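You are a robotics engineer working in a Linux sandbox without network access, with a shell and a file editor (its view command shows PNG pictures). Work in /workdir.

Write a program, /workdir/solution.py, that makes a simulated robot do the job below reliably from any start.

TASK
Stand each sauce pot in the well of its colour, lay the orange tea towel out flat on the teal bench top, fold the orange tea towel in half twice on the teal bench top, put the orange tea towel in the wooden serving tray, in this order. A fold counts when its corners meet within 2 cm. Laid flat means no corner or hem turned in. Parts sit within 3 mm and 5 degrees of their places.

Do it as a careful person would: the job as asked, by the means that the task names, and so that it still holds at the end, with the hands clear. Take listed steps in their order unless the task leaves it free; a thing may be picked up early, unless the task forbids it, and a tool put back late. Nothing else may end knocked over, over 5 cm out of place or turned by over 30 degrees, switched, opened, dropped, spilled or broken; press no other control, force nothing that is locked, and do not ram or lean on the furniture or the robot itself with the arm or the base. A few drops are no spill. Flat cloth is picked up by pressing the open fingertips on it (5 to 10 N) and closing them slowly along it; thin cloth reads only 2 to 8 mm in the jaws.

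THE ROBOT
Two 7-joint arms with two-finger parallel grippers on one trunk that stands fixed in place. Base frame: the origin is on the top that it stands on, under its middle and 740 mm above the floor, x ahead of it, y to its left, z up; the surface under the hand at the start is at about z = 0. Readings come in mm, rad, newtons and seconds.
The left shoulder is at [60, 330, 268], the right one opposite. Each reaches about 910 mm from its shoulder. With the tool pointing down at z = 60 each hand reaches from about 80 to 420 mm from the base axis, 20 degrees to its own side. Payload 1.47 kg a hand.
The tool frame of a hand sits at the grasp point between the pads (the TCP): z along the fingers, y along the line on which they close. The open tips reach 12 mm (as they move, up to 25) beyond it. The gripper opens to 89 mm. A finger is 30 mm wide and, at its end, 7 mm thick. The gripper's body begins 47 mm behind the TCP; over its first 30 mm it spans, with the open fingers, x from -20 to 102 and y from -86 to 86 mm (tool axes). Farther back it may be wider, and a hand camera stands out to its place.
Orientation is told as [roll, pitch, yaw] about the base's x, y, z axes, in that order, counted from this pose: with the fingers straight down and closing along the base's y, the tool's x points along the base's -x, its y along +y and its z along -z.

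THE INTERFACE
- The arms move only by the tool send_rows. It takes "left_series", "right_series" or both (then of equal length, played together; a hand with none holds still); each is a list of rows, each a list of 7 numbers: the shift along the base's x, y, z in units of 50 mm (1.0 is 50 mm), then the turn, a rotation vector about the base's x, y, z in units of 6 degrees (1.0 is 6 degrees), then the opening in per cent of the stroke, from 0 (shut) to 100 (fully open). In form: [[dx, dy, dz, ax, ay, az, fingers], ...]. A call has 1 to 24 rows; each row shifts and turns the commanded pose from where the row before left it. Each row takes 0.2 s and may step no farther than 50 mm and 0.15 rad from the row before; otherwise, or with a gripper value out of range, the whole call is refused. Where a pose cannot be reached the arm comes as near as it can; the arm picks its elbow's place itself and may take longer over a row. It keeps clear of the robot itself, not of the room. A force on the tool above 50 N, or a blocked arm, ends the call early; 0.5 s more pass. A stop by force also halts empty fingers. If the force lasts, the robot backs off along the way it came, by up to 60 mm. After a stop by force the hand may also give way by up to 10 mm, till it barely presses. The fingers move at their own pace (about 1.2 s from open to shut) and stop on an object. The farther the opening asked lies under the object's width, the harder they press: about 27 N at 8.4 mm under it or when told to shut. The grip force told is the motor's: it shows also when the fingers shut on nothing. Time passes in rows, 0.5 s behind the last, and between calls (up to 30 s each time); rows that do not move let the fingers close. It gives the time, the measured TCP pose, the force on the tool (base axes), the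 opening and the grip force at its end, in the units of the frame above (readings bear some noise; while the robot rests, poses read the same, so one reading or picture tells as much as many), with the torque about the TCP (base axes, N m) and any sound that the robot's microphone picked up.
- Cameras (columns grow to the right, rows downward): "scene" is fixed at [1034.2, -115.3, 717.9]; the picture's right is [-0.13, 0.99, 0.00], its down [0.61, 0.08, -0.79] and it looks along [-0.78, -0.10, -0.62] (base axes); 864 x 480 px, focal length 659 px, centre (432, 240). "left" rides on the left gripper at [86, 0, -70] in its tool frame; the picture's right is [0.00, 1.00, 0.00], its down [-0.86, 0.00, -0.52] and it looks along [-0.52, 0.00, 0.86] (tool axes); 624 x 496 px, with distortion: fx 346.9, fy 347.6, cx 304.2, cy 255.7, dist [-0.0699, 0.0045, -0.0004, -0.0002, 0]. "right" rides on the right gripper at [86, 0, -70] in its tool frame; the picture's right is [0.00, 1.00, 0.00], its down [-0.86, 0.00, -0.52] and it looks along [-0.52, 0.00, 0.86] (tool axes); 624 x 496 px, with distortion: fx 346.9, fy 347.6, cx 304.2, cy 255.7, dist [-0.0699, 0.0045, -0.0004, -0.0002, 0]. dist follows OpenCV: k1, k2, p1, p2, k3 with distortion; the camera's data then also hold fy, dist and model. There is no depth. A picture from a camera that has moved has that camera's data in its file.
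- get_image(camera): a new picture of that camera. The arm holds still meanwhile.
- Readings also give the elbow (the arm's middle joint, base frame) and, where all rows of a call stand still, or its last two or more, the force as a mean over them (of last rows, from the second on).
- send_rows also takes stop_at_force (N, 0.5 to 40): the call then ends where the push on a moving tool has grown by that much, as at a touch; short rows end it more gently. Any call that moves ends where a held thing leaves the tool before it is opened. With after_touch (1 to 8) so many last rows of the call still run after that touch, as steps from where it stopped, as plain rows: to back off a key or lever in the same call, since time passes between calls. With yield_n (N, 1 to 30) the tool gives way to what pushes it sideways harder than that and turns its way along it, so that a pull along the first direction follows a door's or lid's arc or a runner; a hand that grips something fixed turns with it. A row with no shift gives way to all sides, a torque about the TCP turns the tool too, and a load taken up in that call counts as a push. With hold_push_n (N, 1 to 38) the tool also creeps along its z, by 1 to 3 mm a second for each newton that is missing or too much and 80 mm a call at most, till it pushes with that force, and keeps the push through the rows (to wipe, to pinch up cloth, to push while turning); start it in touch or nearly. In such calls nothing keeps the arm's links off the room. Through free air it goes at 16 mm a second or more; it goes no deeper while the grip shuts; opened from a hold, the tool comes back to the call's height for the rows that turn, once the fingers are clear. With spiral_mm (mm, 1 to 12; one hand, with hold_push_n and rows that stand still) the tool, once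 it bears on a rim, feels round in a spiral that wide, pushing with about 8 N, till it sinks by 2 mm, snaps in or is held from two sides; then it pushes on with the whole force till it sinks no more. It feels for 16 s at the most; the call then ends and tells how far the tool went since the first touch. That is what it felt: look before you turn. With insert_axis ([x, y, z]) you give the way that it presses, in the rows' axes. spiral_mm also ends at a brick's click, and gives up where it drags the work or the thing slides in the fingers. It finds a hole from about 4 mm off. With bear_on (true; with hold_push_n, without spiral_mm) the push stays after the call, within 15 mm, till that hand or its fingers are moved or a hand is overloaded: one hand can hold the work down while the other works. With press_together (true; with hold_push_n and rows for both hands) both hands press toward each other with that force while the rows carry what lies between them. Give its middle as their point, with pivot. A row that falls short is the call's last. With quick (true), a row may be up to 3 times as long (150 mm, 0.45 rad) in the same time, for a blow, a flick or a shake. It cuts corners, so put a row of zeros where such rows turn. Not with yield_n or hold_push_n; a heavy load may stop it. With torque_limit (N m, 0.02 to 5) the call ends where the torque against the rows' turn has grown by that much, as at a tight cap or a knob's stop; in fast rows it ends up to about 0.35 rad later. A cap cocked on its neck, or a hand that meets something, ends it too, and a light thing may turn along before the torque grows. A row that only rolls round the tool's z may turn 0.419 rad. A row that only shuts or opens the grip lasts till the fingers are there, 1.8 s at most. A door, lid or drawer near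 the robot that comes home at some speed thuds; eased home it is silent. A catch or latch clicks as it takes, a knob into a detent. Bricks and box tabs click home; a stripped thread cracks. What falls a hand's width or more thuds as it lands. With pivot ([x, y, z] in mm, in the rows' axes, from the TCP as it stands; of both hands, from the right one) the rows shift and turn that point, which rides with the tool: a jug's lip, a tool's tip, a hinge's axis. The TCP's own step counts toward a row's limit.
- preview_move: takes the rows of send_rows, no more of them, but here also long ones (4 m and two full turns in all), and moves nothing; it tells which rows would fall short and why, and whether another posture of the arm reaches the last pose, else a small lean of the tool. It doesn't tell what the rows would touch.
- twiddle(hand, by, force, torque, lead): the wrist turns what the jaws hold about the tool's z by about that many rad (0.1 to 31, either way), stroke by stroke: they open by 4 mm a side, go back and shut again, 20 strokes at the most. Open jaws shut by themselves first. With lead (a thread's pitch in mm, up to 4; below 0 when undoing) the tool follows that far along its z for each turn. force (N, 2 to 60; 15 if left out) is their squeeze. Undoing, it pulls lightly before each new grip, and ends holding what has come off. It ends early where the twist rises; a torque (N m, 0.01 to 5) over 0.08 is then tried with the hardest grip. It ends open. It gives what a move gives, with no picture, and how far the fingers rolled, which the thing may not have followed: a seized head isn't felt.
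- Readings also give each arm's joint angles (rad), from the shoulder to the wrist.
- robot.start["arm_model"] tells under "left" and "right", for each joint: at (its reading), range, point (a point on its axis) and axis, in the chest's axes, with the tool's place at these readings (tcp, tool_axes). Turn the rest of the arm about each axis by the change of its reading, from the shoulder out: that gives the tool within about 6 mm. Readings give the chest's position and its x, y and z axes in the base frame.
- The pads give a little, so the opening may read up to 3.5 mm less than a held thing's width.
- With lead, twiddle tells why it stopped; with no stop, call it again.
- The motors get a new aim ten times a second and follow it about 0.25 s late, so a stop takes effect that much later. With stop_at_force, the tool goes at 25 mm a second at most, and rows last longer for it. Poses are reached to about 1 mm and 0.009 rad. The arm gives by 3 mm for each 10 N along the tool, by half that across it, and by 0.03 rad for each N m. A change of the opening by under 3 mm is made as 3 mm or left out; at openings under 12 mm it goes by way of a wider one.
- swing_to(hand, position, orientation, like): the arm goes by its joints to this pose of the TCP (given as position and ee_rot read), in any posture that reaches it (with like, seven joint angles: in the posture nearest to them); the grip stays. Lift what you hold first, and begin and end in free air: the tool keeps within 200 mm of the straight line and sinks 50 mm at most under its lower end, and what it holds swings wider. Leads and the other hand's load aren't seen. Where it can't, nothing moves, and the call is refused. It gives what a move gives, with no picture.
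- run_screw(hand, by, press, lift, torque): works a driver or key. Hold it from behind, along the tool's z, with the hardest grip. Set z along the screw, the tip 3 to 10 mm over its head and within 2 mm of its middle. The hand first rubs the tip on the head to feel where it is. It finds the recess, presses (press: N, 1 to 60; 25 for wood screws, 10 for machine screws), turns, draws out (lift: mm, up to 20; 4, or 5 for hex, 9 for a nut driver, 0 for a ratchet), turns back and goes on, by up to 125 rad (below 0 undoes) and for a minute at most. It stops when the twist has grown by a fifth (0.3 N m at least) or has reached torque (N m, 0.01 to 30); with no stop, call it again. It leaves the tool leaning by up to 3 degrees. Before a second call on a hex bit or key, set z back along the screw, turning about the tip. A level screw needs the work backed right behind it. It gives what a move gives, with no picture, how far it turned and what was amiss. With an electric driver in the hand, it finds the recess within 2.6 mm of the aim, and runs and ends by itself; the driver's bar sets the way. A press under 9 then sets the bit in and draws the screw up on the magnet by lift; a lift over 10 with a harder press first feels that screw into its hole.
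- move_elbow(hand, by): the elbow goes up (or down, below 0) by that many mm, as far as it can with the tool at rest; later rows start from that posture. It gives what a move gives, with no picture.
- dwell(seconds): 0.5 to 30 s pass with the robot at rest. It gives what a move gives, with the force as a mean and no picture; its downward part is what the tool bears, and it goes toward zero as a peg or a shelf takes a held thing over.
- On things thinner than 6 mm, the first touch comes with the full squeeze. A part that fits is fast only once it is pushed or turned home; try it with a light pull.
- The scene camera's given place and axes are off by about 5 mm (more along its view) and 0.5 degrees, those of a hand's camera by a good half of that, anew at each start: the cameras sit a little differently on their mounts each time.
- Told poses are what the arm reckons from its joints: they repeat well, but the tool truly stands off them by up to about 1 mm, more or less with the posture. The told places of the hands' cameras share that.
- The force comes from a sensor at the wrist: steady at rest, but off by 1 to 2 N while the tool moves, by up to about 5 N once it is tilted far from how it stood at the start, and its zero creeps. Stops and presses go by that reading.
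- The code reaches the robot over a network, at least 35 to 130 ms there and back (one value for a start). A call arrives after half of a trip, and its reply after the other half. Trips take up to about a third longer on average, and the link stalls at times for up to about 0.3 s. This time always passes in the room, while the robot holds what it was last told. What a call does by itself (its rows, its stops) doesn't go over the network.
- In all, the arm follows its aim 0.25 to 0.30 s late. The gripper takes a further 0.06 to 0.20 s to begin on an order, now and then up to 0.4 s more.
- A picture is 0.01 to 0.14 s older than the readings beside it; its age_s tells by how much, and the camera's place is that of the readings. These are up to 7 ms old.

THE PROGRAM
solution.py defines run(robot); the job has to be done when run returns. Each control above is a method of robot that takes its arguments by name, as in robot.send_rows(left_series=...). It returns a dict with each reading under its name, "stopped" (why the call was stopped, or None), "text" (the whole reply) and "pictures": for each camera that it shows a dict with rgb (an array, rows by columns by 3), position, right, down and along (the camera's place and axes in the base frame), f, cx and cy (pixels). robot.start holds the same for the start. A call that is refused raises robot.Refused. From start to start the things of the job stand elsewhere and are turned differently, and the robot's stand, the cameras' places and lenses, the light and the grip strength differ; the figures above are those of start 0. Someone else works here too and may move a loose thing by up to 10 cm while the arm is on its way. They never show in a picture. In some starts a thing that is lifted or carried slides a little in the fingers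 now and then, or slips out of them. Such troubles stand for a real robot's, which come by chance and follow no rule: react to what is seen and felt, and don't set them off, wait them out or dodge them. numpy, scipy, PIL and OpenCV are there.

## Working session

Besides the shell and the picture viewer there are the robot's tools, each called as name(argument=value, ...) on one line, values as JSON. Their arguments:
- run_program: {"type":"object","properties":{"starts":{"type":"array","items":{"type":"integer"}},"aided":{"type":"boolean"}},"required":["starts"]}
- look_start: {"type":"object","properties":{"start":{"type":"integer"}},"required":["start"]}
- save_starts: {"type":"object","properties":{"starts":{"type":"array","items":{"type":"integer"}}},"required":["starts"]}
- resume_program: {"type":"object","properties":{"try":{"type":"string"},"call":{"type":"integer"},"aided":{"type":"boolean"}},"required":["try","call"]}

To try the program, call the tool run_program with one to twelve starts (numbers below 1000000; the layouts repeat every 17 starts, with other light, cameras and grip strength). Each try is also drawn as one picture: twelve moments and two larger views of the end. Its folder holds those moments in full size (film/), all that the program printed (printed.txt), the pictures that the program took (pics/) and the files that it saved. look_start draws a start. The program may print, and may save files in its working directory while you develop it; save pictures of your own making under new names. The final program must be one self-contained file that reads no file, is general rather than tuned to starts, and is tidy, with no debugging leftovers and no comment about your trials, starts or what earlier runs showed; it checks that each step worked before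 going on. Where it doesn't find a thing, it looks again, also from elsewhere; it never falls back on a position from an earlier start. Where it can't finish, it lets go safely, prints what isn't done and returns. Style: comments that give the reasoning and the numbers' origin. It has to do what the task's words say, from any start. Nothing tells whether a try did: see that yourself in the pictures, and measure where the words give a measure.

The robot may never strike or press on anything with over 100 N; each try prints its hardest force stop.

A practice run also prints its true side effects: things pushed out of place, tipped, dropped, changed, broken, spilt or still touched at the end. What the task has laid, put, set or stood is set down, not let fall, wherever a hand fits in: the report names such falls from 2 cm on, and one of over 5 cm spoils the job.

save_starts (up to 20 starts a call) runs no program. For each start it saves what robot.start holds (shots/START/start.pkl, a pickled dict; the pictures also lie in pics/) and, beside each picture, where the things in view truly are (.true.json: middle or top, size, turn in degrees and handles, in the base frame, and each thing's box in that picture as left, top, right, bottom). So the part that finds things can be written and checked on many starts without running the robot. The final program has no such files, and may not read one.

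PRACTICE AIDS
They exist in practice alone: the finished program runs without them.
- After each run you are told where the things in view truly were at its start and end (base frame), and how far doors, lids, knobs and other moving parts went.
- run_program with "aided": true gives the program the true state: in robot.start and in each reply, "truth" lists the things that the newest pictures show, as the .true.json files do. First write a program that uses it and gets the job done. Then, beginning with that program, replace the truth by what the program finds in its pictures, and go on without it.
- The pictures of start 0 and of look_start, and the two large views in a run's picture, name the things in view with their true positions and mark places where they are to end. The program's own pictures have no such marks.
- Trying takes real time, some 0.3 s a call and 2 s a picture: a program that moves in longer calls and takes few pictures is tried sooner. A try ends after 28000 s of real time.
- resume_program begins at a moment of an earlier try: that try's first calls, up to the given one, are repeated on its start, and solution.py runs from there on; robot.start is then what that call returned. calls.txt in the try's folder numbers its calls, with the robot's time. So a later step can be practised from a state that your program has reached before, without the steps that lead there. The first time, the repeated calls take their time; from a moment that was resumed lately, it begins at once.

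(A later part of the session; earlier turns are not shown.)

```bash
cd /workdir; cat dev/p1_see.py; cat dev/dbg.py; cat dev/xl.py; cat dev/e4.py dev/e5.py dev/b.sh dev/rs.py
```

```text
# ------------------------------------------------- finding the rigid things

# Sizes in mm, measured in the hand cameras' pictures.
POT_RADIUS, POT_HEIGHT = 17.3, 60.0
COLOURS = ("red", "white", "green", "yellow")
RIM_RADIUS, RIM_Z, WELL_PITCH = 21.0, 24.0, 48.0   # middle of the 4 mm wide rim
FLOOR_Z, WALL_Z = 6.0, 32.0                        # the tray's floor and wall top
BOX = np.array([194.0, 240.0])                     # the tray without the wells' shelf
ROW_OFFSET, SHELF_END = 156.0, 182.0               # wells and shelf, from the box's middle


class Grid:
    """Square cells on the bench; the rows run along x, the columns along y."""

    def __init__(self, low, high, cell):
        self.low, self.cell = np.array(low, float), cell
        self.xy = np.stack(np.meshgrid(*(np.arange(a, b, cell) for a, b in zip(low, high)),
                                       indexing="ij"), axis=-1)

    def index(self, xy):
        return (np.asarray(xy, float) - self.low) / self.cell

    def place(self, index):
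        return self.low + np.asarray(index, float) * self.cell

    def share(self, views, material, z):
        """For each cell, the share of the views seeing it that show the material."""
        shown, seen = 0.0, 0.3
        for view in views:
            shown = shown + view.sample(view.mask[material], at(self.xy, z))
            clear = view.mask[material] | ~(view.mask["dark"] | view.mask["white"])
            seen = seen + view.sample(clear, at(self.xy, z))
        return shown / seen


def square(middle, span):
    """Places 2 mm apart, up to `span` either way from the middle."""
    return Grid(middle - span, middle + span, 2.0).xy.reshape(-1, 2)


def outline(mask):
    """The outer contour of the mask's largest patch, as (column, row) points."""
    contours = cv2.findContours(mask.astype(np.uint8), cv2.RETR_EXTERNAL, cv2.CHAIN_APPROX_NONE)[0]
    return max(contours, key=cv2.contourArea)[:, 0] if contours else np.zeros((0, 2), np.int32)


def depth_in(polygon, points):
    """How far the points lie inside a convex, anticlockwise polygon; below 0 outside."""
    edges = np.roll(polygon, -1, axis=0) - polygon
    inward = left_of(edges / np.linalg.norm(edges, axis=1, keepdims=True))
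    return (np.asarray(points)[..., :2] @ inward.T - (polygon * inward).sum(axis=1)).min(axis=-1)


def rectangle(middle, yaw, size):
    signs = np.array([[-1, -1], [1, -1], [1, 1], [-1, 1]]) / 2
    return middle + signs * size @ direction([yaw, yaw + 90])


def find_bench(views):
    """The outline, anticlockwise, of as much of the bench top as the views show."""
    grid = Grid((-400, -1100), (800, 1100), 4.0)
    teal = ndimage.binary_closing(grid.share(views, "teal", 0.0) > 0.45, iterations=2)
    points = outline(ndimage.binary_opening(teal, iterations=3))
    if len(points) < 200:
        return None
    hull = cv2.convexHull(grid.place(points[:, ::-1]).astype(np.float32))
    return cv2.approxPolyDP(hull, 4.0, True)[:, 0].astype(float)


class Tray:
    """The middle of the tray's box and the direction from there to the row of wells."""

    def __init__(self, middle, yaw):
        self.middle, self.yaw = np.array(middle, float), float(yaw)

    @cached_property
    def wells(self):
        along = WELL_PITCH * (np.arange(4)[:, None] - 1.5) * direction(self.yaw - 90)
        return self.middle + ROW_OFFSET * direction(self.yaw) + along

    @cached_property
    def box(self):
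        return rectangle(self.middle, self.yaw, BOX[::-1])

    @cached_property
    def footprint(self):
        middle = self.middle + (SHELF_END - BOX[1] / 2) / 2 * direction(self.yaw)
        return rectangle(middle, self.yaw, np.array([SHELF_END + BOX[1] / 2, BOX[0]]))

    def pattern(self, xy):
        """Weights for the points: wood on the box but not around it, colour on the wells."""
        local = (xy - self.middle) @ direction([self.yaw, self.yaw + 90]).T
        beyond = (np.abs(local) - BOX[::-1] / 2 + 2).max(axis=-1)
        wells = np.linalg.norm(xy[..., None, :] - self.wells, axis=-1).min(axis=-1) < RIM_RADIUS + 2
        inside = (beyond < 0) & (beyond > -22)
        around = (beyond > 0) & (beyond < 22) & (local[..., 0] < BOX[1] / 2)
        return inside / inside.sum() - around / around.sum(), wells / wells.sum()


def find_tray(views, bench):
    """Matches the tray's pattern over the whole bench, first coarsely in its turn."""
    grid = Grid(bench.min(axis=0), bench.max(axis=0), 3.0)
    wood = grid.share(views, "wood", WALL_Z / 2)
    tint = sum(grid.share(views, colour, RIM_Z) for colour in ("red", "green", "yellow"))
    patch = Grid((-210, -210), (211, 211), grid.cell).xy

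    def match(yaw):
        weights = Tray((0, 0), yaw).pattern(patch)
        score = sum(signal.correlate(image, w, "same", "fft") for image, w in zip((wood, tint), weights))
        return score.max(), yaw, np.unravel_index(score.argmax(), score.shape)

    coarse = max(map(match, np.arange(0.0, 360.0, 8.0)))[1]
    score, yaw, index = max(map(match, coarse + np.arange(-5.0, 5.5, 1.0)))
    return Tray(grid.place(index), yaw) if score > 0.55 else None


def rim_score(view, places):
    """A well's rim is a ring that is brighter than what lies just in and outside it."""
    bright = view.colour.max(axis=2)
    ring = direction(np.arange(0.0, 360.0, 7.5))
    inner, rim, outer = (view.sample(bright, at(places[:, None] + (RIM_RADIUS + d) * ring, RIM_Z))
                         for d in (-3.5, 0.0, 3.5))
    return np.minimum(rim - inner, rim - outer).clip(-0.03, 0.1).mean(axis=1)


def find_rims(view, tray):
    """The four rims' middles and scores (0.1 for a whole rim) near the tray's place.
    The row is fitted as a whole first, so that no rim is taken for its neighbour."""
    def row(yaw):
        spread = Tray((0, 0), yaw).wells - Tray((0, 0), yaw).wells.mean(axis=0)
        place, score = climb(lambda p: sum(rim_score(view, p + s) for s in spread),
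                             tray.wells.mean(axis=0), 12.0)
        return score, place + spread

    guess = max((row(tray.yaw + d) for d in (-3, -1.5, 0, 1.5, 3)), key=lambda r: r[0])[1]
    places, scores = zip(*(climb(lambda p: rim_score(view, p), g, 2.4) for g in guess))
    return np.array(places), np.array(scores)


def tray_from_rims(rims):
    yaw = heading((np.arange(4) - 1.5) @ rims) + 90
    return Tray(rims.mean(axis=0) - ROW_OFFSET * direction(yaw), yaw)


def rim_votes(view, rims):
    """For each rim, the share of it that shows each of the colours."""
    points = at(rims[:, None] + RIM_RADIUS * direction(np.arange(0.0, 360.0, 10.0)), RIM_Z)
    return np.array([view.sample(view.mask[c], points).mean(axis=1) for c in COLOURS]).T


def fit_mount(sightings, z, shape, guess):
    """How far a hand camera sits off its told place, from (view, places) of the same
    marks at height z, seen with the hand turned several ways. `shape` gives the marks'
    places from a few unknowns, which are returned too, as is the misfit in mm. The
    stated errors, 3 mm and 0.3 degrees, are the prior; a mark is found to 0.3 mm."""
    pixels = [(view.picture, view.project(at(places, z))) for view, places in sightings]

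    def misfit(x):
        off = [(View(picture, x[:6]).on_level(u, z) - shape(x[6:])) / 0.3 for picture, u in pixels]
        return np.r_[np.ravel(off), x[:3] / 3.0, x[3:6] / 0.3]

    fit = optimize.least_squares(misfit, np.r_[np.zeros(6), guess], loss="soft_l1")
    return fit.x[:6], fit.x[6:], 0.3 * float(np.std(fit.fun[:-6]))


def pot_outline(view, places, foot, grow):
    """Points on the outline of upright pots as this camera sees them, `grow` mm
    outside it: first 19 round the far half of the lid, then 8 down the sides."""
    away = places - view.origin[:2]
    turn = np.r_[np.linspace(-90, 90, 19), [90] * 4, [-90] * 4]
    height = np.r_[[POT_HEIGHT] * 19, [20, 30, 40, 50] * 2]
    outward = direction(np.degrees(np.arctan2(away[:, 1:], away[:, :1])) + turn)
    return at(places[:, None] + (POT_RADIUS + grow) * outward, foot + height)


def pot_score(view, colour, places, foot):
    """Near 1 where the lid and the sides have the colour and the surroundings have not."""
    lid = at(places[:, None] + np.r_[[[0, 0]], 11 * direction(np.arange(0.0, 360.0, 45.0))],
             foot + POT_HEIGHT)
    own, body = view.mask[colour], view.mask[colour] | view.mask["white"]   # white labels
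    inside = view.sample(body, pot_outline(view, places, foot, -5.0)).mean(axis=1)
    outside = view.sample(own, pot_outline(view, places, foot, 5.0)).mean(axis=1)
    return np.minimum(view.sample(own, lid).mean(axis=1), inside) - outside


def find_pot(view, colour, region, foot=0.0):
    """The best (score, place) for an upright pot among the points of `region`."""
    lid = view.sample(view.mask[colour], at(region, foot + POT_HEIGHT))
    places = region[lid > 0.5]
    if not len(places):
        return 0.0, None
    scores = pot_score(view, colour, places, foot)

    def contrast(p):
        inner, outer = (view.sample(view.colour, pot_outline(view, p, foot, g)) for g in (-0.9, 0.9))
        return np.linalg.norm(inner - outer, axis=2).clip(0, 0.35).mean(axis=1)

    best = places[scores > scores.max() - 0.02]
    best = best[np.linalg.norm(best - places[scores.argmax()], axis=1) < 10].mean(axis=0)
    return float(scores.max()), climb(contrast, best, 4.0)[0]


def pot_drop(view, place, foot):
    """How far a held pot has slid down: where the far edge of its lid and the near
    edge of its foot both show best."""
    away = direction(heading(place - view.origin[:2]) + np.linspace(-50, 50, 15))

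    def edges(drop):
        contrast = 1.0
        for outward, z in ((away, foot + POT_HEIGHT - drop), (-away, foot - drop)):
            inner, outer = (view.sample(view.colour, at(place + (POT_RADIUS + g) * outward, z)) for g in (-1.5, 1.5))
            contrast *= np.linalg.norm(inner - outer, axis=1).clip(0, 0.25).mean()
        return contrast * (1 - abs(drop) / 60)

    return max(np.arange(-4.0, 25.0, 0.5), key=edges)

import time as _time, traceback as _tb
np.set_printoptions(precision=2, suppress=True, linewidth=200)
def _f(x):
    if isinstance(x, (float, np.floating)): return '%.3g' % x if abs(x) < 100 else '%.0f' % x
    if isinstance(x, np.ndarray):
        m = np.abs(x).max() if x.size else 0
        return str(np.round(x.astype(float), 2).tolist() if m < 5 else np.round(x.astype(float), 1).tolist() if m < 100 else np.round(x).astype(int).tolist()).replace(' ', '')
    if isinstance(x, (tuple, list)): return '(' + ' '.join(map(_f, x)) + ')'
    if isinstance(x, dict): return '{' + ' '.join(_f(np.array(v) if isinstance(v, list) else v) for v in x.values()) + '}'
    return str(x)
def LOG(*a):
    with open('log.txt', 'a') as f: print(*map(_f, a), file=f)
def truth(a, name):
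    r = [x for x in a.now.get('truth') or [] if name in x['name']]
    return r[0] if r else None
def TRUE(a, name):
    t = truth(a, {'red': 'chilli', 'white': 'garlic', 'green': 'mint', 'yellow': 'mango'}.get(name, name))
    return t and {k: v for k, v in t.items() if k in (('own_corners', 'lies_open', 'top_z') if name == 'towel' else ('centre', 'tilt'))}
def DEBUG_LOOK(a):
    if a.aided: a.look('scene'); LOG('  scene', a.calls, TRUE(a, 'towel'))
def DEBUG_LIMIT(a):
    if a.now['time'] > T_LIMIT: raise GiveUp('time')
T_LIMIT = 760
class Dbg(TowelJob):
    calls = 0
    def note(self, reply):
        self.calls += 1
        if reply.get('stopped') and 'as was asked' not in reply['stopped']: LOG('   STOP', self.calls, reply['stopped'][:110])
        for h in HANDS:
            if reply.get(h + '_elbow', [0])[0] < -100: LOG('   ELBOW', self.calls, h, np.array(reply[h + '_elbow']))
        return super().note(reply)
    def reaches(self, paths):
        self.calls += 1
        series = self.rows(paths, step=400.0, row_turn=1.5)
        try: text = self.robot.preview_move(**{h + "_series": r for h, r in series.items()})['text']
        except self.robot.Refused as e: text = 'short REFUSED ' + str(e)
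        r = 'short' not in text
        if not r: LOG('   short', self.calls, [(h, p[-1].p, p[-1].yaw, p[-1].lean) for h, p in paths.items()], text[:260].replace('\n', ' '))
        return r
    pics = 0
    def look(self, camera):
        self.pics += 1
        return super().look(camera)
    def travel(self, hand, goal, *a, **k):
        r = super().travel(hand, goal, *a, **k)
        if not r: LOG('   no travel', self.calls, hand, self.pose(hand).p, goal.p, goal.yaw, goal.lean)
        return r
    def move(self, paths, step=48.0, **o):
        r = super().move(paths, step, **o)
        for h, p in paths.items():
            g = p if isinstance(p, Pose) else p[-1]
            if not r and self.off(h, g) > 8: LOG('   OFF', self.calls, h, self.pose(h).p, g.p, g.yaw, g.lean)
        return r
def main(robot, *steps):
    j = Dbg(robot); j.aided = bool(robot.start.get('truth'))
    try:
        for s in steps: s(j)
    except GiveUp as e: LOG('GIVEUP', e); print('GIVEUP', e)
    except Exception: LOG(_tb.format_exc()); print(_tb.format_exc()[-300:])
    j.drop_all() if hasattr(j, 'lead') else None
    for h in HANDS: j.park(h)
    LOG('done', j.now['time'], _time.process_time())
def tr(j, tag):
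    seen = j.see_towel(); t = truth(j, 'towel'); C = np.array(t['own_corners'])
    LOG('RES', tag, '#%d' % j.pics, C, np.linalg.norm((C - np.roll(C, 1, 0))[:, :2], axis=1), t['lies_open'], t['top_z'], seen.box[2], seen.gaps, j.now['time'])
    return seen, C
def hem(seen, way):
    R = rectangle(*seen.box); R = R[np.argsort(-way * R[:, 0])[:2]]
    return R[np.argsort(R[:, 1])]
def rub(j, moves, push=4., n=6, gap=8.):
    """moves: hand -> (spot, shift, yaw)"""
    for h, (p, s, y) in moves.items():
        j.gap[h] = gap
        j.travel(h, j.tips_at(h, at(p, 60), y, gap))
    j.go({h: [(at(p, 5), y)] for h, (p, s, y) in moves.items()}, 20.)
    j.send({h: [[0.] * 6 + [j.percent(h)]] * 5 + [[*at(s, 0) / 50 / n, 0, 0, 0, j.percent(h)]] * n for h, (p, s, y) in moves.items()}, hold_push_n=push)
    j.lift(list(moves), 85., 40.)
def smooth(j, seen, way, run=50., push=4.):
    a, b = hem(seen, way); e = unit(b - a); out = left_of(e) * np.sign(left_of(e)[0] * way)
    rub(j, {j.lead: (a + 24 * e - 16 * out, run * out - 6 * e, j.yaw), j.aid: (b - 24 * e - 16 * out, run * out + 6 * e, j.yaw)}, push)
def close(j, h, p, yaw, lean=0):
    j.gap[h] = STROKE
    pose = j.viewpoint(h, at(p, 2), 150, wrap(yaw - j.bearing(h, p) - 180), lean)
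    j.travel(h, pose); j.look(h); LOG('close', '#%d' % j.pics)
def pin(j, hand, place, yaw, gap, push=7., tilt=0., n=4, z=10., slide=0., wait=5):
    """tilt: degrees about tool x; slide: mm along closing line (left of yaw) while closing"""
    j.gap[hand] = gap
    p0 = j.pinch_pose(hand, place, yaw, gap)
    s = 1 if abs(wrap(p0.yaw - yaw)) < 90 else -1
    pose = Pose(np.zeros(3), p0.yaw, (p0.lean[0], s * tilt))
    pose = pose.to(at(place, z + abs(np.sin(np.radians(tilt))) * gap / 2) - tip_length(gap) * pose.axes[:, 2])
    j.travel(hand, pose.moved(65 * UP)); j.move({hand: pose}, 20.)
    gaps = np.r_[[gap] * wait, np.linspace(gap, 0, n + 1)[1:]]
    d = at(direction(yaw + 90) * slide / n / 50, 0)
    j.send({hand: [[*(d * (k >= wait)), 0., 0., 0., 100 * g / STROKE] for k, g in enumerate(gaps.tolist())]}, hold_push_n=push)
    j.gap[hand] = 0.
    LOG('pin', hand, np.array(place), yaw, gap, push, tilt, slide, '->', j.tips(hand), j.opening(hand), j.now['time'])
def corners(j, tag=''):
    j.look('scene'); t = truth(j, 'towel'); LOG('C', tag, '#%d' % j.pics, np.array(t['own_corners']), [j.opening(h) for h in HANDS]); return np.array(t['own_corners'])
def fold_end(j, hand, end, far, gap=40., inn=14., slide=20., stroke=45., zrel=9., back=34., push=7.):
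    way = unit(far - end); L = dist(end, far)
    yaw = heading(way) + 90
    pin(j, hand, end + inn * way, yaw, gap, push, 0., slide=-slide)
    yaw = j.pose(hand).yaw; p = j.tips(hand)[:2]; q = far - back * way; R = dist(p, q) / 2; m = (p + q) / 2
    arc = [(at(m - R * np.cos(a) * way, zrel + 0.75 * R * np.sin(a)), yaw) for a in np.radians(np.arange(20., 181., 20.))]
    j.go({hand: arc[:2]}, 20.); corners(j, 'up')
    j.go({hand: arc[2:7]}, 25.); corners(j, 'over')
    j.go({hand: arc[7:]}, 14.); corners(j, 'down')
    j.grip({hand: 32.}); corners(j, 'open')
    j.release([hand], stroke * way)
    return way
def fold2(j, hand, end, far, back=56., gap=40., inn=14.):
    way = unit(far - end); yaw = heading(way) + 90
    pin(j, hand, end + inn * way, yaw, gap, 7., 0., slide=-gap / 2)
    yaw = j.pose(hand).yaw; p = j.tips(hand)[:2]; q = far - back * way; R = dist(p, q) / 2; m = (p + q) / 2
    j.go({hand: [(at(m - R * np.cos(a) * way, 16 + 0.75 * R * np.sin(a)), yaw) for a in np.radians(np.arange(20., 181., 20.))]}, 25.)
    corners(j, "pre"); j.grip({hand: 44.}); corners(j, "open"); j.release([hand], gap=44.)
    return way
def by_crease(j, hand, seen, out, gap=50., inn=18., push=7., end=None, stroke=0., zrel=12.):
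    mid, yaw, size = seen.box
    ax = max(direction([yaw, yaw + 90, yaw + 180, yaw + 270]), key=lambda d: d @ out)
    edge = mid + ax * ((seen.points - mid) @ ax).max()
    LOG('crease', edge, ax)
    pin(j, hand, edge - inn * ax, heading(ax) - 90, gap, push, 0., slide=-gap / 2, z=14.)
    yaw = j.pose(hand).yaw; p = j.tips(hand)[:2]
    j.go({hand: [(at(p - 40 * ax, 90), yaw), (at(p - 150 * ax, 215), yaw)]}, 25.); corners(j, 'hang')
    j.go({hand: [(at(p - 170 * ax, 185), yaw), (at(p + 20 * ax, zrel), yaw)]}, 16.); corners(j, 'down')
    j.release([hand], stroke * ax, gap=44.)
    j.last_seen = mid + 20 * ax
def hem_lay(j, seen, side, way, end_in, hem_in, gap=40., slide=0., zrel=14., open_to=50., tilt=0.):
    a, b = hem(seen, side); e = unit(b - a); out = left_of(e) * np.sign(left_of(e)[0] * side)
    for h, p, d in ((j.lead, a + end_in * e, e), (j.aid, b - end_in * e, e)):
        s = np.sign(left_of(d) @ out)
        pin(j, h, p - hem_in * out, heading(d), gap, 7., -s * tilt, slide=-s * slide)
    global ZREL
    j.lay_path = lambda m, w, short=0.: [np.r_[p[:2], max(p[2], zrel)] for p in ClothHands.lay_path(m, w, short)]
    ok = j.spread(way)
    j.release(HANDS, gap=open_to)
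    return tr(j, (ok, side, way, end_in, hem_in, gap, slide, zrel))[0]
def carry(j, out, hang, tilt=4., gap=50., shift=0., hand='right', inn=18.):
    seen = j.see_from('right', j.last_seen, 260., z=8.)
    mid, yaw, size = seen.box
    ax = max(direction([yaw, yaw + 90, yaw + 180, yaw + 270]), key=lambda d: d @ out)
    edge = mid + ax * ((seen.points - mid) @ ax).max()
    s = 1 if abs(j.twist(hand, Pose(at(mid, 0), heading(ax) + 90))) < 110 else -1
    # outward is to the right of the yaw when s = 1
    pin(j, hand, edge - inn * ax, heading(ax) + s * 90, gap, 7., s * tilt, slide=s * gap / 2, z=12.)
    yaw = j.pose(hand).yaw; p = j.tips(hand)[:2]; q = p + shift * ax
    j.go({hand: [(at(p - 30 * ax, 80), yaw), (at(p - .8 * hang * ax, hang + 50), yaw)]}, 25.); corners(j, 'hang')
    j.go({hand: [(at(q - (hang + 25) * ax, hang + 22), yaw), (at(q, 16), yaw)]}, 16.)
    j.release([hand], gap=50.)
    j.last_seen = mid + shift * ax
def run(robot):
    main(robot, Dbg.survey, Dbg.stand_pots, Dbg.do_towel)
def run(robot):
    def skip(j):
        j.pots = {}; j.well_colours = list(COLOURS)
        j.is_flat = lambda seen: seen.area > 0.72 * LONG * SHORT
    main(robot, Dbg.survey, skip, Dbg.do_towel)
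cd /workdir; cat dev/p0_core.py dev/p1_see.py dev/p1t_see.py dev/p2_room.py dev/p3_pots.py dev/p4_towel.py dev/dbg.py "$@" > solution.py; python3 -c "import ast;ast.parse(open(\"solution.py\").read())"; date
"""rs.py extra.py TRY:TIME ... : builds solution.py for resuming; prints the call numbers"""
import sys,re,json,pickle,os
S={}
for a in sys.argv[2:]:
    run,t=a.split(':'); t=float(t)
    C=[l.split() for l in open(f'/workdir/runs/{run}/calls.txt') if l[0].isdigit()]
    c=[x for x in C if float(x[1])<=t+.5][-1]
    k=int(run.split('start')[1].split('_')[0]); st={'mount':{}}
    src=run
    if not any(l.startswith('survey') for l in open(f'/workdir/runs/{run}/log.txt')): src='017_start%d'%k
    for l in open(f'/workdir/runs/{src}/log.txt'):
        if l.startswith('mount'): st['mount'][l.split()[2]]=json.loads(re.search(r'\[.*?\]',l).group())
        if l.startswith('survey'):
            st['bench']=json.loads(re.search(r'\[\[.*?\]\]',l).group()); m=re.search(r'\]\] \((\[.*?\]) ([-0-9.]+)\)',l)
            if m: st['tray']=(json.loads(m.group(1)),float(m.group(2)))
        if l.startswith('area'): st['middle']=json.loads(re.search(r'\[.*?\]',l).group())
    st['k']=k; S[float(c[1])]=st; print(run,c)
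p=pickle.load(open('/workdir/shots/0/start.pkl','rb'))
open('/tmp/extra.py','w').write('STATES=%r\nMODEL=%r\n'%(S,{k:p[k] for k in('arm_model','chest position')})+'''
def resumed(robot):
    t = robot.start['time']; st = STATES[min(STATES, key=lambda s: abs(s - t))]
    for k, v in MODEL.items(): robot.start.setdefault(k, v)
    j = Dbg(robot); j.aided = True; j.k = st['k']
    j.bench = np.array(st['bench'], float); j.tray = Tray(*st['tray'])
    for h, m in st['mount'].items(): j.mount[h] = np.array(m)
    j.gap = {h: 0.0 if j.opening(h) < 14 else j.opening(h) for h in HANDS}
    if 'middle' in st:
        j.well_colours = list(COLOURS); j.pots = {c: (w, FLOOR_Z) for c, w in j.wells.items()}
        j.heap = [(*st['middle'], 0, 0, 0)]; j.choose_sides()
    return j
def guarded(robot, f):
    j = resumed(robot)
    try: f(j)
    except GiveUp as e: LOG('GIVEUP', e); print('GIVEUP', e)
    except Exception: LOG(_tb.format_exc()); print(_tb.format_exc()[-300:])
'''+open(sys.argv[1]).read())
os.system('sh /workdir/dev/b.sh /tmp/extra.py')
```

```bash
cd /workdir; cat dev/tl.sh; for s in 17 20 23; do echo == $s; grep -v -E "^(take|rim|lowered|plan|relay|check|mount|   swivel|   short|   ELBOW|spiral)" runs/017_start$s/log.txt | cut -c1-170 | head -70; done
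```

```text
# towel log without truth
sed -n '/^area 1/,$p' runs/$1/log.txt | grep -vE "^(survey|  pairs|  scene|   ELBOW|left_|right_|   now|  end|area|   swivel|  pic|done)" | sed -E 's/ -> \[[^]]*\]//; s/^ +//; s/stopped in row//; s/; the comm.*//' | cut -c1-${2:-70} | awk '/^(FLATTEN|FOLD|TRAY)/{printf "\n"} {printf "%s; ",$0}'; echo
== 17
survey 16.4 [[-132,-752],[536,-752],[552,-736],[548,536],[536,548],[-132,552],[-148,536],[-144,-740]] ([335,34] 237) ((462 -442 85.1 0 40) (462 -442 47.3 0 90)) ((red ([1
area 1 [392,-407] 52.6 43.6
  pic #24 right t 173 (0.175 ([417,-454] 103 [211,127]) [18.4,15.2,25.0,61.6] 0.791) {94 [[491,-539,7],[401,-488,1],[467,-402,1],[462,-511,45]] 0.15}
  pic #25 right t 175 (0.152 ([423,-455] 103 [206,115]) [17.3,11.4,20.9,54.5] 0.758) {94 [[491,-539,7],[401,-488,1],[467,-402,1],[462,-511,45]] 0.15}
  pairs ()
FLATTEN heap 175
  pic #26 right t 179 (0.128 ([432,-449] 106 [212,111]) [19.0,16.5,66.6,43.0] 0.721) {94 [[491,-539,7],[401,-488,1],[467,-402,1],[462,-511,45]] 0.15}
  end right ([463,-552] [462,-527] True) ([459,-551] [465,-528] True)
  pinch right [465,-528] 75.5 0 -> [467,-528,5] 3.5 192
  pic #27 left t 210 (0.173 ([373,-510] 87.3 [228,121]) [81.7,15.3,7.5,2.5] 0.706) {192 [[388,-621,192],[393,-427,5],[400,-416,1],[385,-574,143]] 0.22}
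  length 208
  pic #28 right t 223 (0.304 ([384,-549] 96.1 [321,132]) [49.1,26.9,17.7,22.3] 0.877) {53 [[365,-692,42],[394,-427,6],[400,-416,1],[394,-632,5]] 0.31}
  pic #29 right t 224 (0.303 ([384,-547] 96.4 [322,133]) [49.2,27.9,19.3,21.9] 0.878) {53 [[365,-692,42],[394,-427,6],[400,-416,1],[394,-632,5]] 0.31}
  pairs ()
FLATTEN trailed 224
  pic #30 right t 231 (0.263 ([390,-554] 94.4 [314,141]) [19.6,28.7,18.2,83.1] 0.649) {53 [[365,-692,42],[394,-427,6],[400,-416,1],[394,-632,5]] 0.31}
  end right ([331,-391] [343,-413] True) ([368,-399] [368,-418] True)
  pinch right [368,-418] -90.9 0 -> [369,-419,3] 2.7 244
  pic #31 left t 261 (0.213 ([362,-447] 86.1 [320,118]) [56.4,39.7,4.3,41.8] 0.86) {179 [[310,-339,1],[358,-626,56],[396,-645,50],[324,-278,16]] 0.23}
  length 326
  pic #32 left t 263 (0.109 ([370,-358] 86.6 [152,121]) [49.9,42.0,2.3,13.6] 0.757) {179 [[310,-339,1],[358,-626,56],[395,-646,50],[324,-278,16]] 0.23}
  end left ([323,-283] [334,-306] True) ([318,-279] [331,-302] True)
  pinch left [331,-302] 119 0 -> [334,-304,1] 11.3 272
  span 378 -1 (11.3 2.7) 282
  scene 198 {315 [[383,-310,81],[385,-629,186],[397,-573,206],[401,-203,303]] 0.16}
  lay 0 0 (1.15 0.0122)
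  pic #34 right t 296 (0.639 ([309,-433] 69.9 [388,243]) [31.5,14.3,22.3,99.3] 0.939) {25 [[483,-304,1],[370,-624,8],[355,-574,21],[276,-203,17]] 0.62}
  options ()
  pic #35 right t 303 (0.657 ([298,-428] 69.5 [390,267]) [32,16,3,123] 0.964) {25 [[484,-304,1],[370,-624,8],[355,-574,21],[253,-206,17]] 0.63}
  pairs ((3.87 [233,-609] [236,-198]))
FLATTEN hem 303
  pic #36 right t 307 (0.391 ([325,-448] 70.6 [360,206]) [27,28,112,69] 0.627) {25 [[484,-304,1],[370,-624,8],[355,-574,21],[253,-206,17]] 0.63}
  corner right [238,-608] 105 0.961 True
  pinch right [252,-587] 90.3 0 -> [254,-591,2] 7.4 318
  pic #37 left t 320 (0.128 ([348,-269] 0.0564 [199,118]) [2.1,24.6,71.2,3.2] 0.616) {21 [[484,-304,1],[359,-630,10],[346,-585,16],[254,-208,18]] 0.62}
  corner left [247,-208] 70.6 0.786 True
  pinch left [263,-227] 94.3 0 -> [265,-230,1] 13.3 327
  span 390 -1 (13.3 2.3) 335
  scene 234 {322 [[387,-303,78],[402,-653,163],[411,-583,235],[396,-211,300]] 0.18}
  lay 0 0 (1.05 0.00945)
  pic #39 right t 352 (0.722 ([308,-447] 74.5 [389,279]) [12,7,2,127] 0.972) {22 [[491,-301,1],[392,-658,10],[357,-593,8],[238,-228,17]] 0.7}
  pairs ((3.61 [246,-629] [219,-222]))
FLATTEN hem 352
  pic #40 right t 357 (0.433 ([354,-457] 91.4 [404,217]) [70,113,21,32] 0.476) {22 [[491,-301,1],[392,-658,10],[357,-593,8],[238,-228,17]] 0.7}
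  corner right [249,-626] 104 0.768 True
  pinch right [265,-607] 83 0 -> [267,-609,3] 3.5 368
  pic #41 left t 370 (0.136 ([335,-282] 8.11 [204,111]) [2.1,13.6,65.4,5.8] 0.593) {26 [[488,-300,1],[371,-672,10],[346,-614,11],[235,-239,18]] 0.68}
  corner left [230,-239] 76.2 0.576 True
  pinch left [245,-259] 93.6 0 -> [248,-261,2] 2.3 381
  span 385 -1 (2 3.1) 390
  scene 264 {320 [[393,-309,69],[400,-641,173],[462,-605,290],[390,-215,310]] 0.19}
  lay 0 0 (0.98 0.0127)
  pic #43 right t 409 (0.774 ([312,-450] 74.9 [391,280]) [20.2,5.3,3.0,96.8] 0.99) {24 [[494,-298,1],[378,-668,10],[323,-609,4],[239,-231,18]] 0.75}
  pairs ((3.1 [221,-622] [220,-225]))
FLATTEN hem 409
  pic #44 right t 413 (0.474 ([330,-479] 73.6 [343,229]) [13.3,28.3,43.7,51.4] 0.516) {24 [[494,-298,1],[378,-668,10],[323,-609,4],[239,-231,18]] 0.75}
  corner right [221,-622] 91.1 0.755 True
  pinch right [239,-604] 77.5 0 -> [242,-607,3] 4.3 425
  pic #45 left t 427 (0.131 ([343,-291] 0 [197,125]) [3.4,42.7,57.7,2.6] 0.609) {25 [[491,-306,1],[360,-672,10],[307,-613,4],[251,-232,22]] 0.73}
  corner left [244,-229] 69.9 0.994 True
  pinch left [258,-250] 92.3 0 -> [260,-253,2] 10.9 435
  span 376 -1 (10.5 3.5) 442
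  scene 294 {320 [[402,-301,75],[388,-648,166],[402,-594,242],[394,-209,314]] 0.13}
  lay 0 0 (0.945 0.0114)
  pic #47 right t 460 (0.774 ([306,-445] 73.5 [395,281]) [27.0,5.2,4.8,93.8] 0.963) {23 [[494,-296,1],[360,-664,11],[306,-602,12],[239,-225,17]] 0.75}
  pairs ((4.06 [209,-619] [220,-218]))
FLATTEN hem 460
  pic #48 right t 464 (0.446 ([320,-474] 72.3 [341,234]) [18.4,27.7,45.0,60.1] 0.508) {23 [[494,-296,1],[360,-664,11],[306,-602,12],[239,-225,17]] 0.75}
  corner right [218,-611] 98.1 1.92 True
  pinch right [235,-592] 81.8 0 -> [235,-593,3] 2.7 471
== 20
survey 16.2 [[-136,552],[-148,540],[-160,388],[-148,-740],[-120,-760],[540,-748],[552,-736],[552,540],[540,552]] ([296,383] 278) ((394 -482 103 0 40) (394 -482 57.1 0 90)
left_position: [327.4, 626.6, 380.0]
left_ee_rot: [-0.002, 0.005, -2.311]
left_contact_force: [0.1, 0.1, -0.1]
left_mean force: [0.05, 0.02, -0.04]
left_torque: [-0.02, 0.03, 0.0]
left_ope
   OFF 117 right [391,226,136] [388,230,142] 220 [-0.69,-0.63]
area 1 [365,-370] 9.12 0.625
  pic #24 right t 190 (0.26 ([360,-481] 76.2 [244,164]) [23.2,28.1,41.0,37.5] 0.87) {64 [[418,-584,15],[346,-497,1],[434,-456,19],[328,-570,38]] 0.25}
  pic #25 right t 191 (0.262 ([360,-481] 76.5 [242,165]) [22.2,27.6,41.7,38.3] 0.971) {64 [[418,-584,15],[346,-497,1],[434,-456,19],[328,-570,38]] 0.25}
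  pairs ()
FLATTEN heap 191
  pic #26 right t 195 (0.229 ([365,-463] 87.9 [273,145]) [22.6,38.4,54.4,57.8] 0.567) {64 [[418,-584,15],[346,-497,1],[434,-456,19],[328,-570,38]] 0.25}
  end right ([382,-609] [383,-585] True) ([383,-600] [390,-576] True)
  pinch right [390,-576] 73.3 0 -> [391,-577,5] 3.1 204
  pic #27 left t 219 (0.207 ([351,-402] 92.3 [305,121]) [76.9,55.0,3.7,8.9] 0.679) {193 [[361,-592,193],[349,-395,1],[290,-253,1],[345,-515,2]] 0.25}
  length 321
  pic #28 left t 221 (0.079 ([336,-303] 119 [134,79]) [6.4,32.4,19.4,7.0] 0.773) {193 [[361,-592,193],[349,-395,1],[290,-253,1],[345,-515,2]] 0.25}
  end left ([293,-252] [307,-273] True) ([293,-251] [308,-272] True)
  pinch left [308,-272] 126 0 -> [308,-274,2] 2.7 234
  span 410 -1 (2.7 3.1) 244
  scene 156 {327 [[360,-634,327],[363,-370,140],[364,-169,313],[345,-498,107]] 0.14}
  lay 0 0 (0.404 0.0406)
   OFF 162 right [211,-602,29] [213,-604,37] 90.1 [0.0,0.0]
  pic #30 right t 259 (0.498 ([305,-422] 84.5 [428,209]) [123,116,5,6] 0.893) {24 [[187,-612,1],[402,-366,1],[241,-167,18],[405,-510,8]] 0.49}
  options ((1.11 [403,-511]))
  pic #31 right t 262 (0.417 ([306,-410] 85.4 [427,208]) [110,121,10,16] 0.582) {24 [[187,-612,1],[402,-366,1],[241,-167,18],[405,-510,8]] 0.49}
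  corner right [405,-508] 93.3 1.37 True
  pinch right [385,-492] 109 0 -> [387,-494,5] 4.3 269
  span 345 1 (2.7 2) 276
  scene 177 {321 [[386,-546,51],[374,-427,265],[364,-169,312],[366,-558,321]] 0.15}
  lay 30 0 (0.306 0.0859)
  pic #33 right t 293 (0.593 ([406,-374] 92.4 [397,280]) [16,2,202,7] 0.911) {30 [[284,-579,1],[509,-419,1],[541,-167,1],[557,-550,9]] 0.59}
  pairs ()
FLATTEN trailed 293
  pic #34 right t 296 (0.335 ([458,-395] 54.8 [454,159]) [104,116,15,9] 0.264) {30 [[284,-579,1],[509,-419,1],[541,-167,1],[557,-550,9]] 0.59}
  end right ([534,-170] [524,-196] True) ([538,-173] [527,-198] True)
  pinch right [527,-198] -113 0 -> [527,-197,0] 3.5 310
  pic #35 left t 327 (0.258 ([336,-382] 93.8 [373,118]) [74.6,20.9,66.0,8.7] 0.797) {190 [[352,-196,3],[362,-506,11],[366,-594,175],[333,-421,1]] 0.27}
  length 371
  pic #36 left t 329 (0.0687 ([353,-259] 85.2 [133,76]) [4.8,29.7,25.3,9.0] 0.835) {190 [[352,-196,3],[362,-506,11],[366,-595,175],[333,-421,1]] 0.27}
  end left ([353,-194] [351,-220] True) ([357,-192] [355,-218] True)
  pinch left [355,-218] 85.5 0 -> [356,-220,2] 3.5 338
  span 444 -1 (3.1 3.5) 347
  scene 217 {324 [[365,-167,306],[367,-505,145],[366,-670,310],[355,-351,118]] 0.15}
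  lay 0 0 (0.684 0.149)
  pic #38 right t 361 (0.499 ([316,-418] 90 [457,204]) [133,113,22,26] 0.907) {23 [[241,-167,11],[385,-504,16],[254,-648,1],[423,-350,2]] 0.49}
  options ((1.38 [389,-505]))
  pic #39 right t 364 (0.434 ([318,-428] 89.6 [438,205]) [135,110,16,30] 0.596) {23 [[241,-167,11],[385,-504,16],[254,-648,1],[423,-350,2]] 0.49}
  corner right [388,-501] 99.7 0.966 True
  pinch right [366,-489] 118 0 -> [367,-491,1] 2.7 375
  span 338 1 (3.1 2.7) 382
  scene 238 {316 [[364,-169,306],[366,-563,301],[340,-547,71],[370,-412,194]] 0.13}
  lay 30 0 (0.54 0.132)
  pic #41 right t 398 (0.42 ([508,-418] 60.1 [478,211]) [120,180,13,3] 0.852) {34 [[553,-173,11],[538,-553,1],[311,-568,21],[421,-408,1]] 0.42}
  pic #42 right t 400 (0.421 ([505,-421] 59.6 [470,211]) [118,180,7,3] 0.92) {34 [[553,-173,11],[538,-553,1],[311,-568,21],[421,-408,1]] 0.42}
  pairs ()
FLATTEN trailed 400
  pic #43 right t 404 (0.167 ([488,-323] 85.8 [301,111]) [4.2,2.7,82.9,40.7] 0.499) {34 [[553,-173,11],[538,-553,1],[311,-568,21],[421,-408,1]] 0.42}
  end right ([539,-170] [535,-197] True) ([550,-177] [540,-202] False)
  pinch right [540,-202] -110 0 -> [540,-201,0] 3.1 419
  pic #44 left t 434 (0.232 ([350,-354] 88.1 [355,100]) [43.6,43.5,2.0,36.1] 0.86) {187 [[364,-592,176],[312,-334,1],[311,-178,11],[415,-486,2]] 0.26}
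  length 395
  pic #45 left t 436 (0.0761 ([350,-246] 92 [149,84]) [34.7,42.2,3.2,1.9] 0.777) {187 [[364,-591,176],[312,-334,1],[311,-178,11],[415,-486,2]] 0.26}
  end left ([310,-174] [322,-198] True) ([311,-173] [323,-197] True)
  pinch left [323,-197] 116 0 -> [322,-198,0] 2.7 448
  span 445 -1 (2.7 3.1) 457
  scene 281 {328 [[364,-666,311],[370,-331,132],[365,-169,314],[371,-502,110]] 0.13}
  lay 0 0 (1.03 0.187)
== 23
survey 17.4 [[-140,-648],[460,-648],[536,-644],[548,-632],[548,620],[544,636],[532,648],[-120,656],[-148,636],[-156,-72],[-152,-636]] ([300,180] 243) ((458 -330 96.5 0 40
area 1 [354,-348] 12 0
  pic #24 right t 188 (0.231 ([422,-332] 86.2 [227,158]) [17.1,5.8,42.5,69.7] 0.964) {81 [[500,-419,4],[412,-350,1],[499,-291,17],[461,-411,63]] 0.22}
  pairs ()
FLATTEN heap 188
  pic #25 right t 192 (0.184 ([439,-330] 94.5 [234,119]) [21.1,3.8,11.1,65.7] 0.52) {81 [[500,-419,4],[412,-350,1],[499,-291,17],[461,-411,63]] 0.22}
  end right ([469,-447] [465,-424] True) ([468,-445] [472,-419] True)
  pinch right [472,-419] 81.6 0 -> [474,-419,2] 5.7 201
  pic #26 left t 217 (0.181 ([337,-451] 83.2 [309,126]) [98.6,43.0,11.8,2.9] 0.689) {192 [[355,-561,163],[389,-415,1],[291,-304,1],[352,-534,181]] 0.19}
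  length 243
  pic #27 right t 228 (0.274 ([350,-448] 80.5 [305,159]) [52.0,74.5,19.6,25.9] 0.922) {53 [[362,-578,13],[389,-415,1],[292,-306,1],[273,-565,10]] 0.28}
  pairs ()
FLATTEN trailed 228
  pic #28 right t 231 (0.214 ([361,-458] 87.2 [314,150]) [78.9,65.6,8.8,45.6] 0.546) {53 [[362,-578,13],[389,-415,1],[292,-306,1],[273,-565,10]] 0.28}
  end right ([356,-295] [350,-317] True) ([366,-301] [355,-322] True)
  pinch right [355,-322] -118 0 -> [357,-321,3] 3.4 240
  pic #29 left t 256 (0.263 ([327,-404] 89.7 [308,130]) [70.8,19.1,7.0,27.9] 0.808) {174 [[379,-279,1],[342,-511,1],[363,-532,119],[276,-250,13]] 0.27}
  length 303
  pic #30 left t 258 (0.135 ([331,-322] 89.3 [153,134]) [38.5,16.8,5.9,10.0] 0.743) {174 [[379,-279,1],[342,-511,1],[363,-532,119],[276,-250,13]] 0.27}
  end left ([275,-250] [283,-275] True) ([275,-245] [282,-271] True)
  pinch left [282,-271] 107 0 -> [285,-273,1] 1.9 277
   OFF 177 left [283,-271,67] [285,-273,74] 107 [0.0,0.0]
  span 376 -1 (1.9 2.3) 286
  scene 180 {327 [[327,-208,93],[341,-570,103],[368,-540,254],[353,-159,324]] 0.12}
  lay 0 0 (0.323 0.418)
  pic #32 right t 302 (0.822 ([327,-376] 87.1 [397,239]) [34.6,8.2,15.7,14.9] 0.957) {30 [[451,-187,1],[401,-567,1],[261,-549,4],[230,-157,28]] 0.81}
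  options ()
  pic #33 right t 309 (0.831 ([325,-373] 87.1 [403,241]) [33.5,12.1,3.4,16.3] 0.979) {30 [[451,-187,1],[401,-567,1],[261,-549,4],[237,-169,30]] 0.81}
  pairs ((2.8 [202,-556] [214,-164]) (2.51 [396,-579] [453,-187]))
FLATTEN hem 309
  pic #34 right t 313 (0.653 ([331,-352] 88.3 [432,237]) [32,119,3,14] 0.596) {30 [[451,-187,1],[401,-567,1],[261,-549,4],[237,-169,30]] 0.81}
  corner right [406,-566] 115 3.23 True
  pinch right [402,-541] 66.2 0 -> [402,-543,2] 2.7 325
  pic #35 left t 327 (0.298 ([332,-250] 178 [245,158]) [13.3,2.8,43.3,13.4] 0.594) {26 [[452,-188,1],[395,-559,0],[280,-559,4],[240,-179,25]] 0.8}
  corner left [455,-185] 88.8 1.11 True
  pinch left [441,-205] 89.1 0 -> [440,-208,2] 2.7 339
  span 350 1 (2.7 2.7) 345
  scene 216 {317 [[355,-155,299],[354,-544,296],[358,-561,75],[350,-168,60]] 0.1}
  lay 30 0 (0.227 0.419)
  pic #37 right t 361 (0.961 ([414,-361] 91.3 [397,272]) [16.5,14.3,5.1,14.3] 0.773) {18 [[519,-162,1],[531,-540,1],[296,-561,1],[278,-166,2]] 0.95}
  pic #38 right t 363 (0.959 ([413,-361] 90.9 [397,274]) [16.4,14.3,7.3,17.3] 0.795) {18 [[519,-162,1],[531,-540,1],[296,-561,1],[278,-166,2]] 0.95}
  pairs ((0.9 [296,-559] [278,-165]))
FLATTEN hem 363
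  pic #39 right t 366 (0.698 ([416,-359] 91.8 [399,269]) [35.8,27.8,34.0,10.7] 0.331) {18 [[519,-162,1],[531,-540,1],[296,-561,1],[278,-166,2]] 0.95}
  corner right [298,-560] 94.7 0.698 True
  pinch right [309,-538] 97.1 0 -> [312,-539,2] 2.7 378
  pic #40 left t 380 (0.291 ([404,-239] 0.000113 [256,148]) [12.9,62.2,2.0,3.8] 0.531) {19 [[518,-166,1],[516,-541,1],[314,-561,1],[278,-168,2]] 0.93}
  corner left [277,-165] 86.2 0.461 True
  pinch left [291,-186] 90 0 -> [293,-189,2] 2.7 391
  span 356 -1 (2.7 2.7) 396
  scene 249 {314 [[336,-159,62],[340,-540,63],[353,-552,296],[353,-153,299]] 0.07}
  lay 0 0 (0.457 0.168)
  pic #42 right t 414 (0.991 ([308,-348] 90 [400,278]) [9.7,4.9,12.1,10.7] 0.979) {18 [[445,-148,1],[442,-543,1],[200,-544,1],[190,-155,1]] 0.98}
  pairs ((1.22 [177,-549] [180,-146]) (1.23 [439,-542] [445,-147]))
FLATTEN hem 414
  pic #43 right t 419 (0.354 ([298,-430] 0 [253,234]) [18.1,56.5,52.8,4.3] 0.298) {18 [[445,-148,1],[442,-543,1],[200,-544,1],[190,-155,1]] 0.98}
  corner right [185,-542] 90.8 0.851 True
  pinch right [201,-523] 85.4 0 -> [202,-524,2] 2.7 426
  pic #44 left t 429 (0.269 ([293,-227] 0.637 [260,132]) [13.7,48.5,4.9,6.0] 0.521) {28 [[440,-160,1],[423,-553,1],[201,-527,1],[165,-168,1]] 0.92}
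  corner left [164,-163] 87.2 0.725 True
  pinch left [178,-184] 90 -7 -> [179,-188,2] 2.7 443
   UNREACHABLE ((left ([179,-188,50])) (right ([202,-524,50])))
   UNREACHABLE ((left ([179,-188,2])) (right ([202,-524,2])))
   UNREACHABLE ((left ([179,-188,85])) (right ([202,-524,85])))
  pic #45 right t 454 (0.966 ([292,-356] 91.8 [400,276]) [17.1,6.0,19.7,26.2] 0.966) {18 [[421,-153,1],[424,-548,1],[207,-540,1],[160,-169,2]] 0.94}
  pairs ((2.71 [190,-555] [160,-165]) (1.5 [421,-548] [421,-152]))
FLATTEN hem 454
  pic #46 right t 457 (0.703 ([295,-355] 89.5 [394,273]) [12.0,41.8,7.3,33.1] 0.448) {18 [[421,-153,1],[424,-548,1],[207,-540,1],[160,-169,2]] 0.94}
  corner right [423,-542] 107 1.01 True
  pinch right [412,-519] 82 0 -> [414,-520,2] 3 469
```

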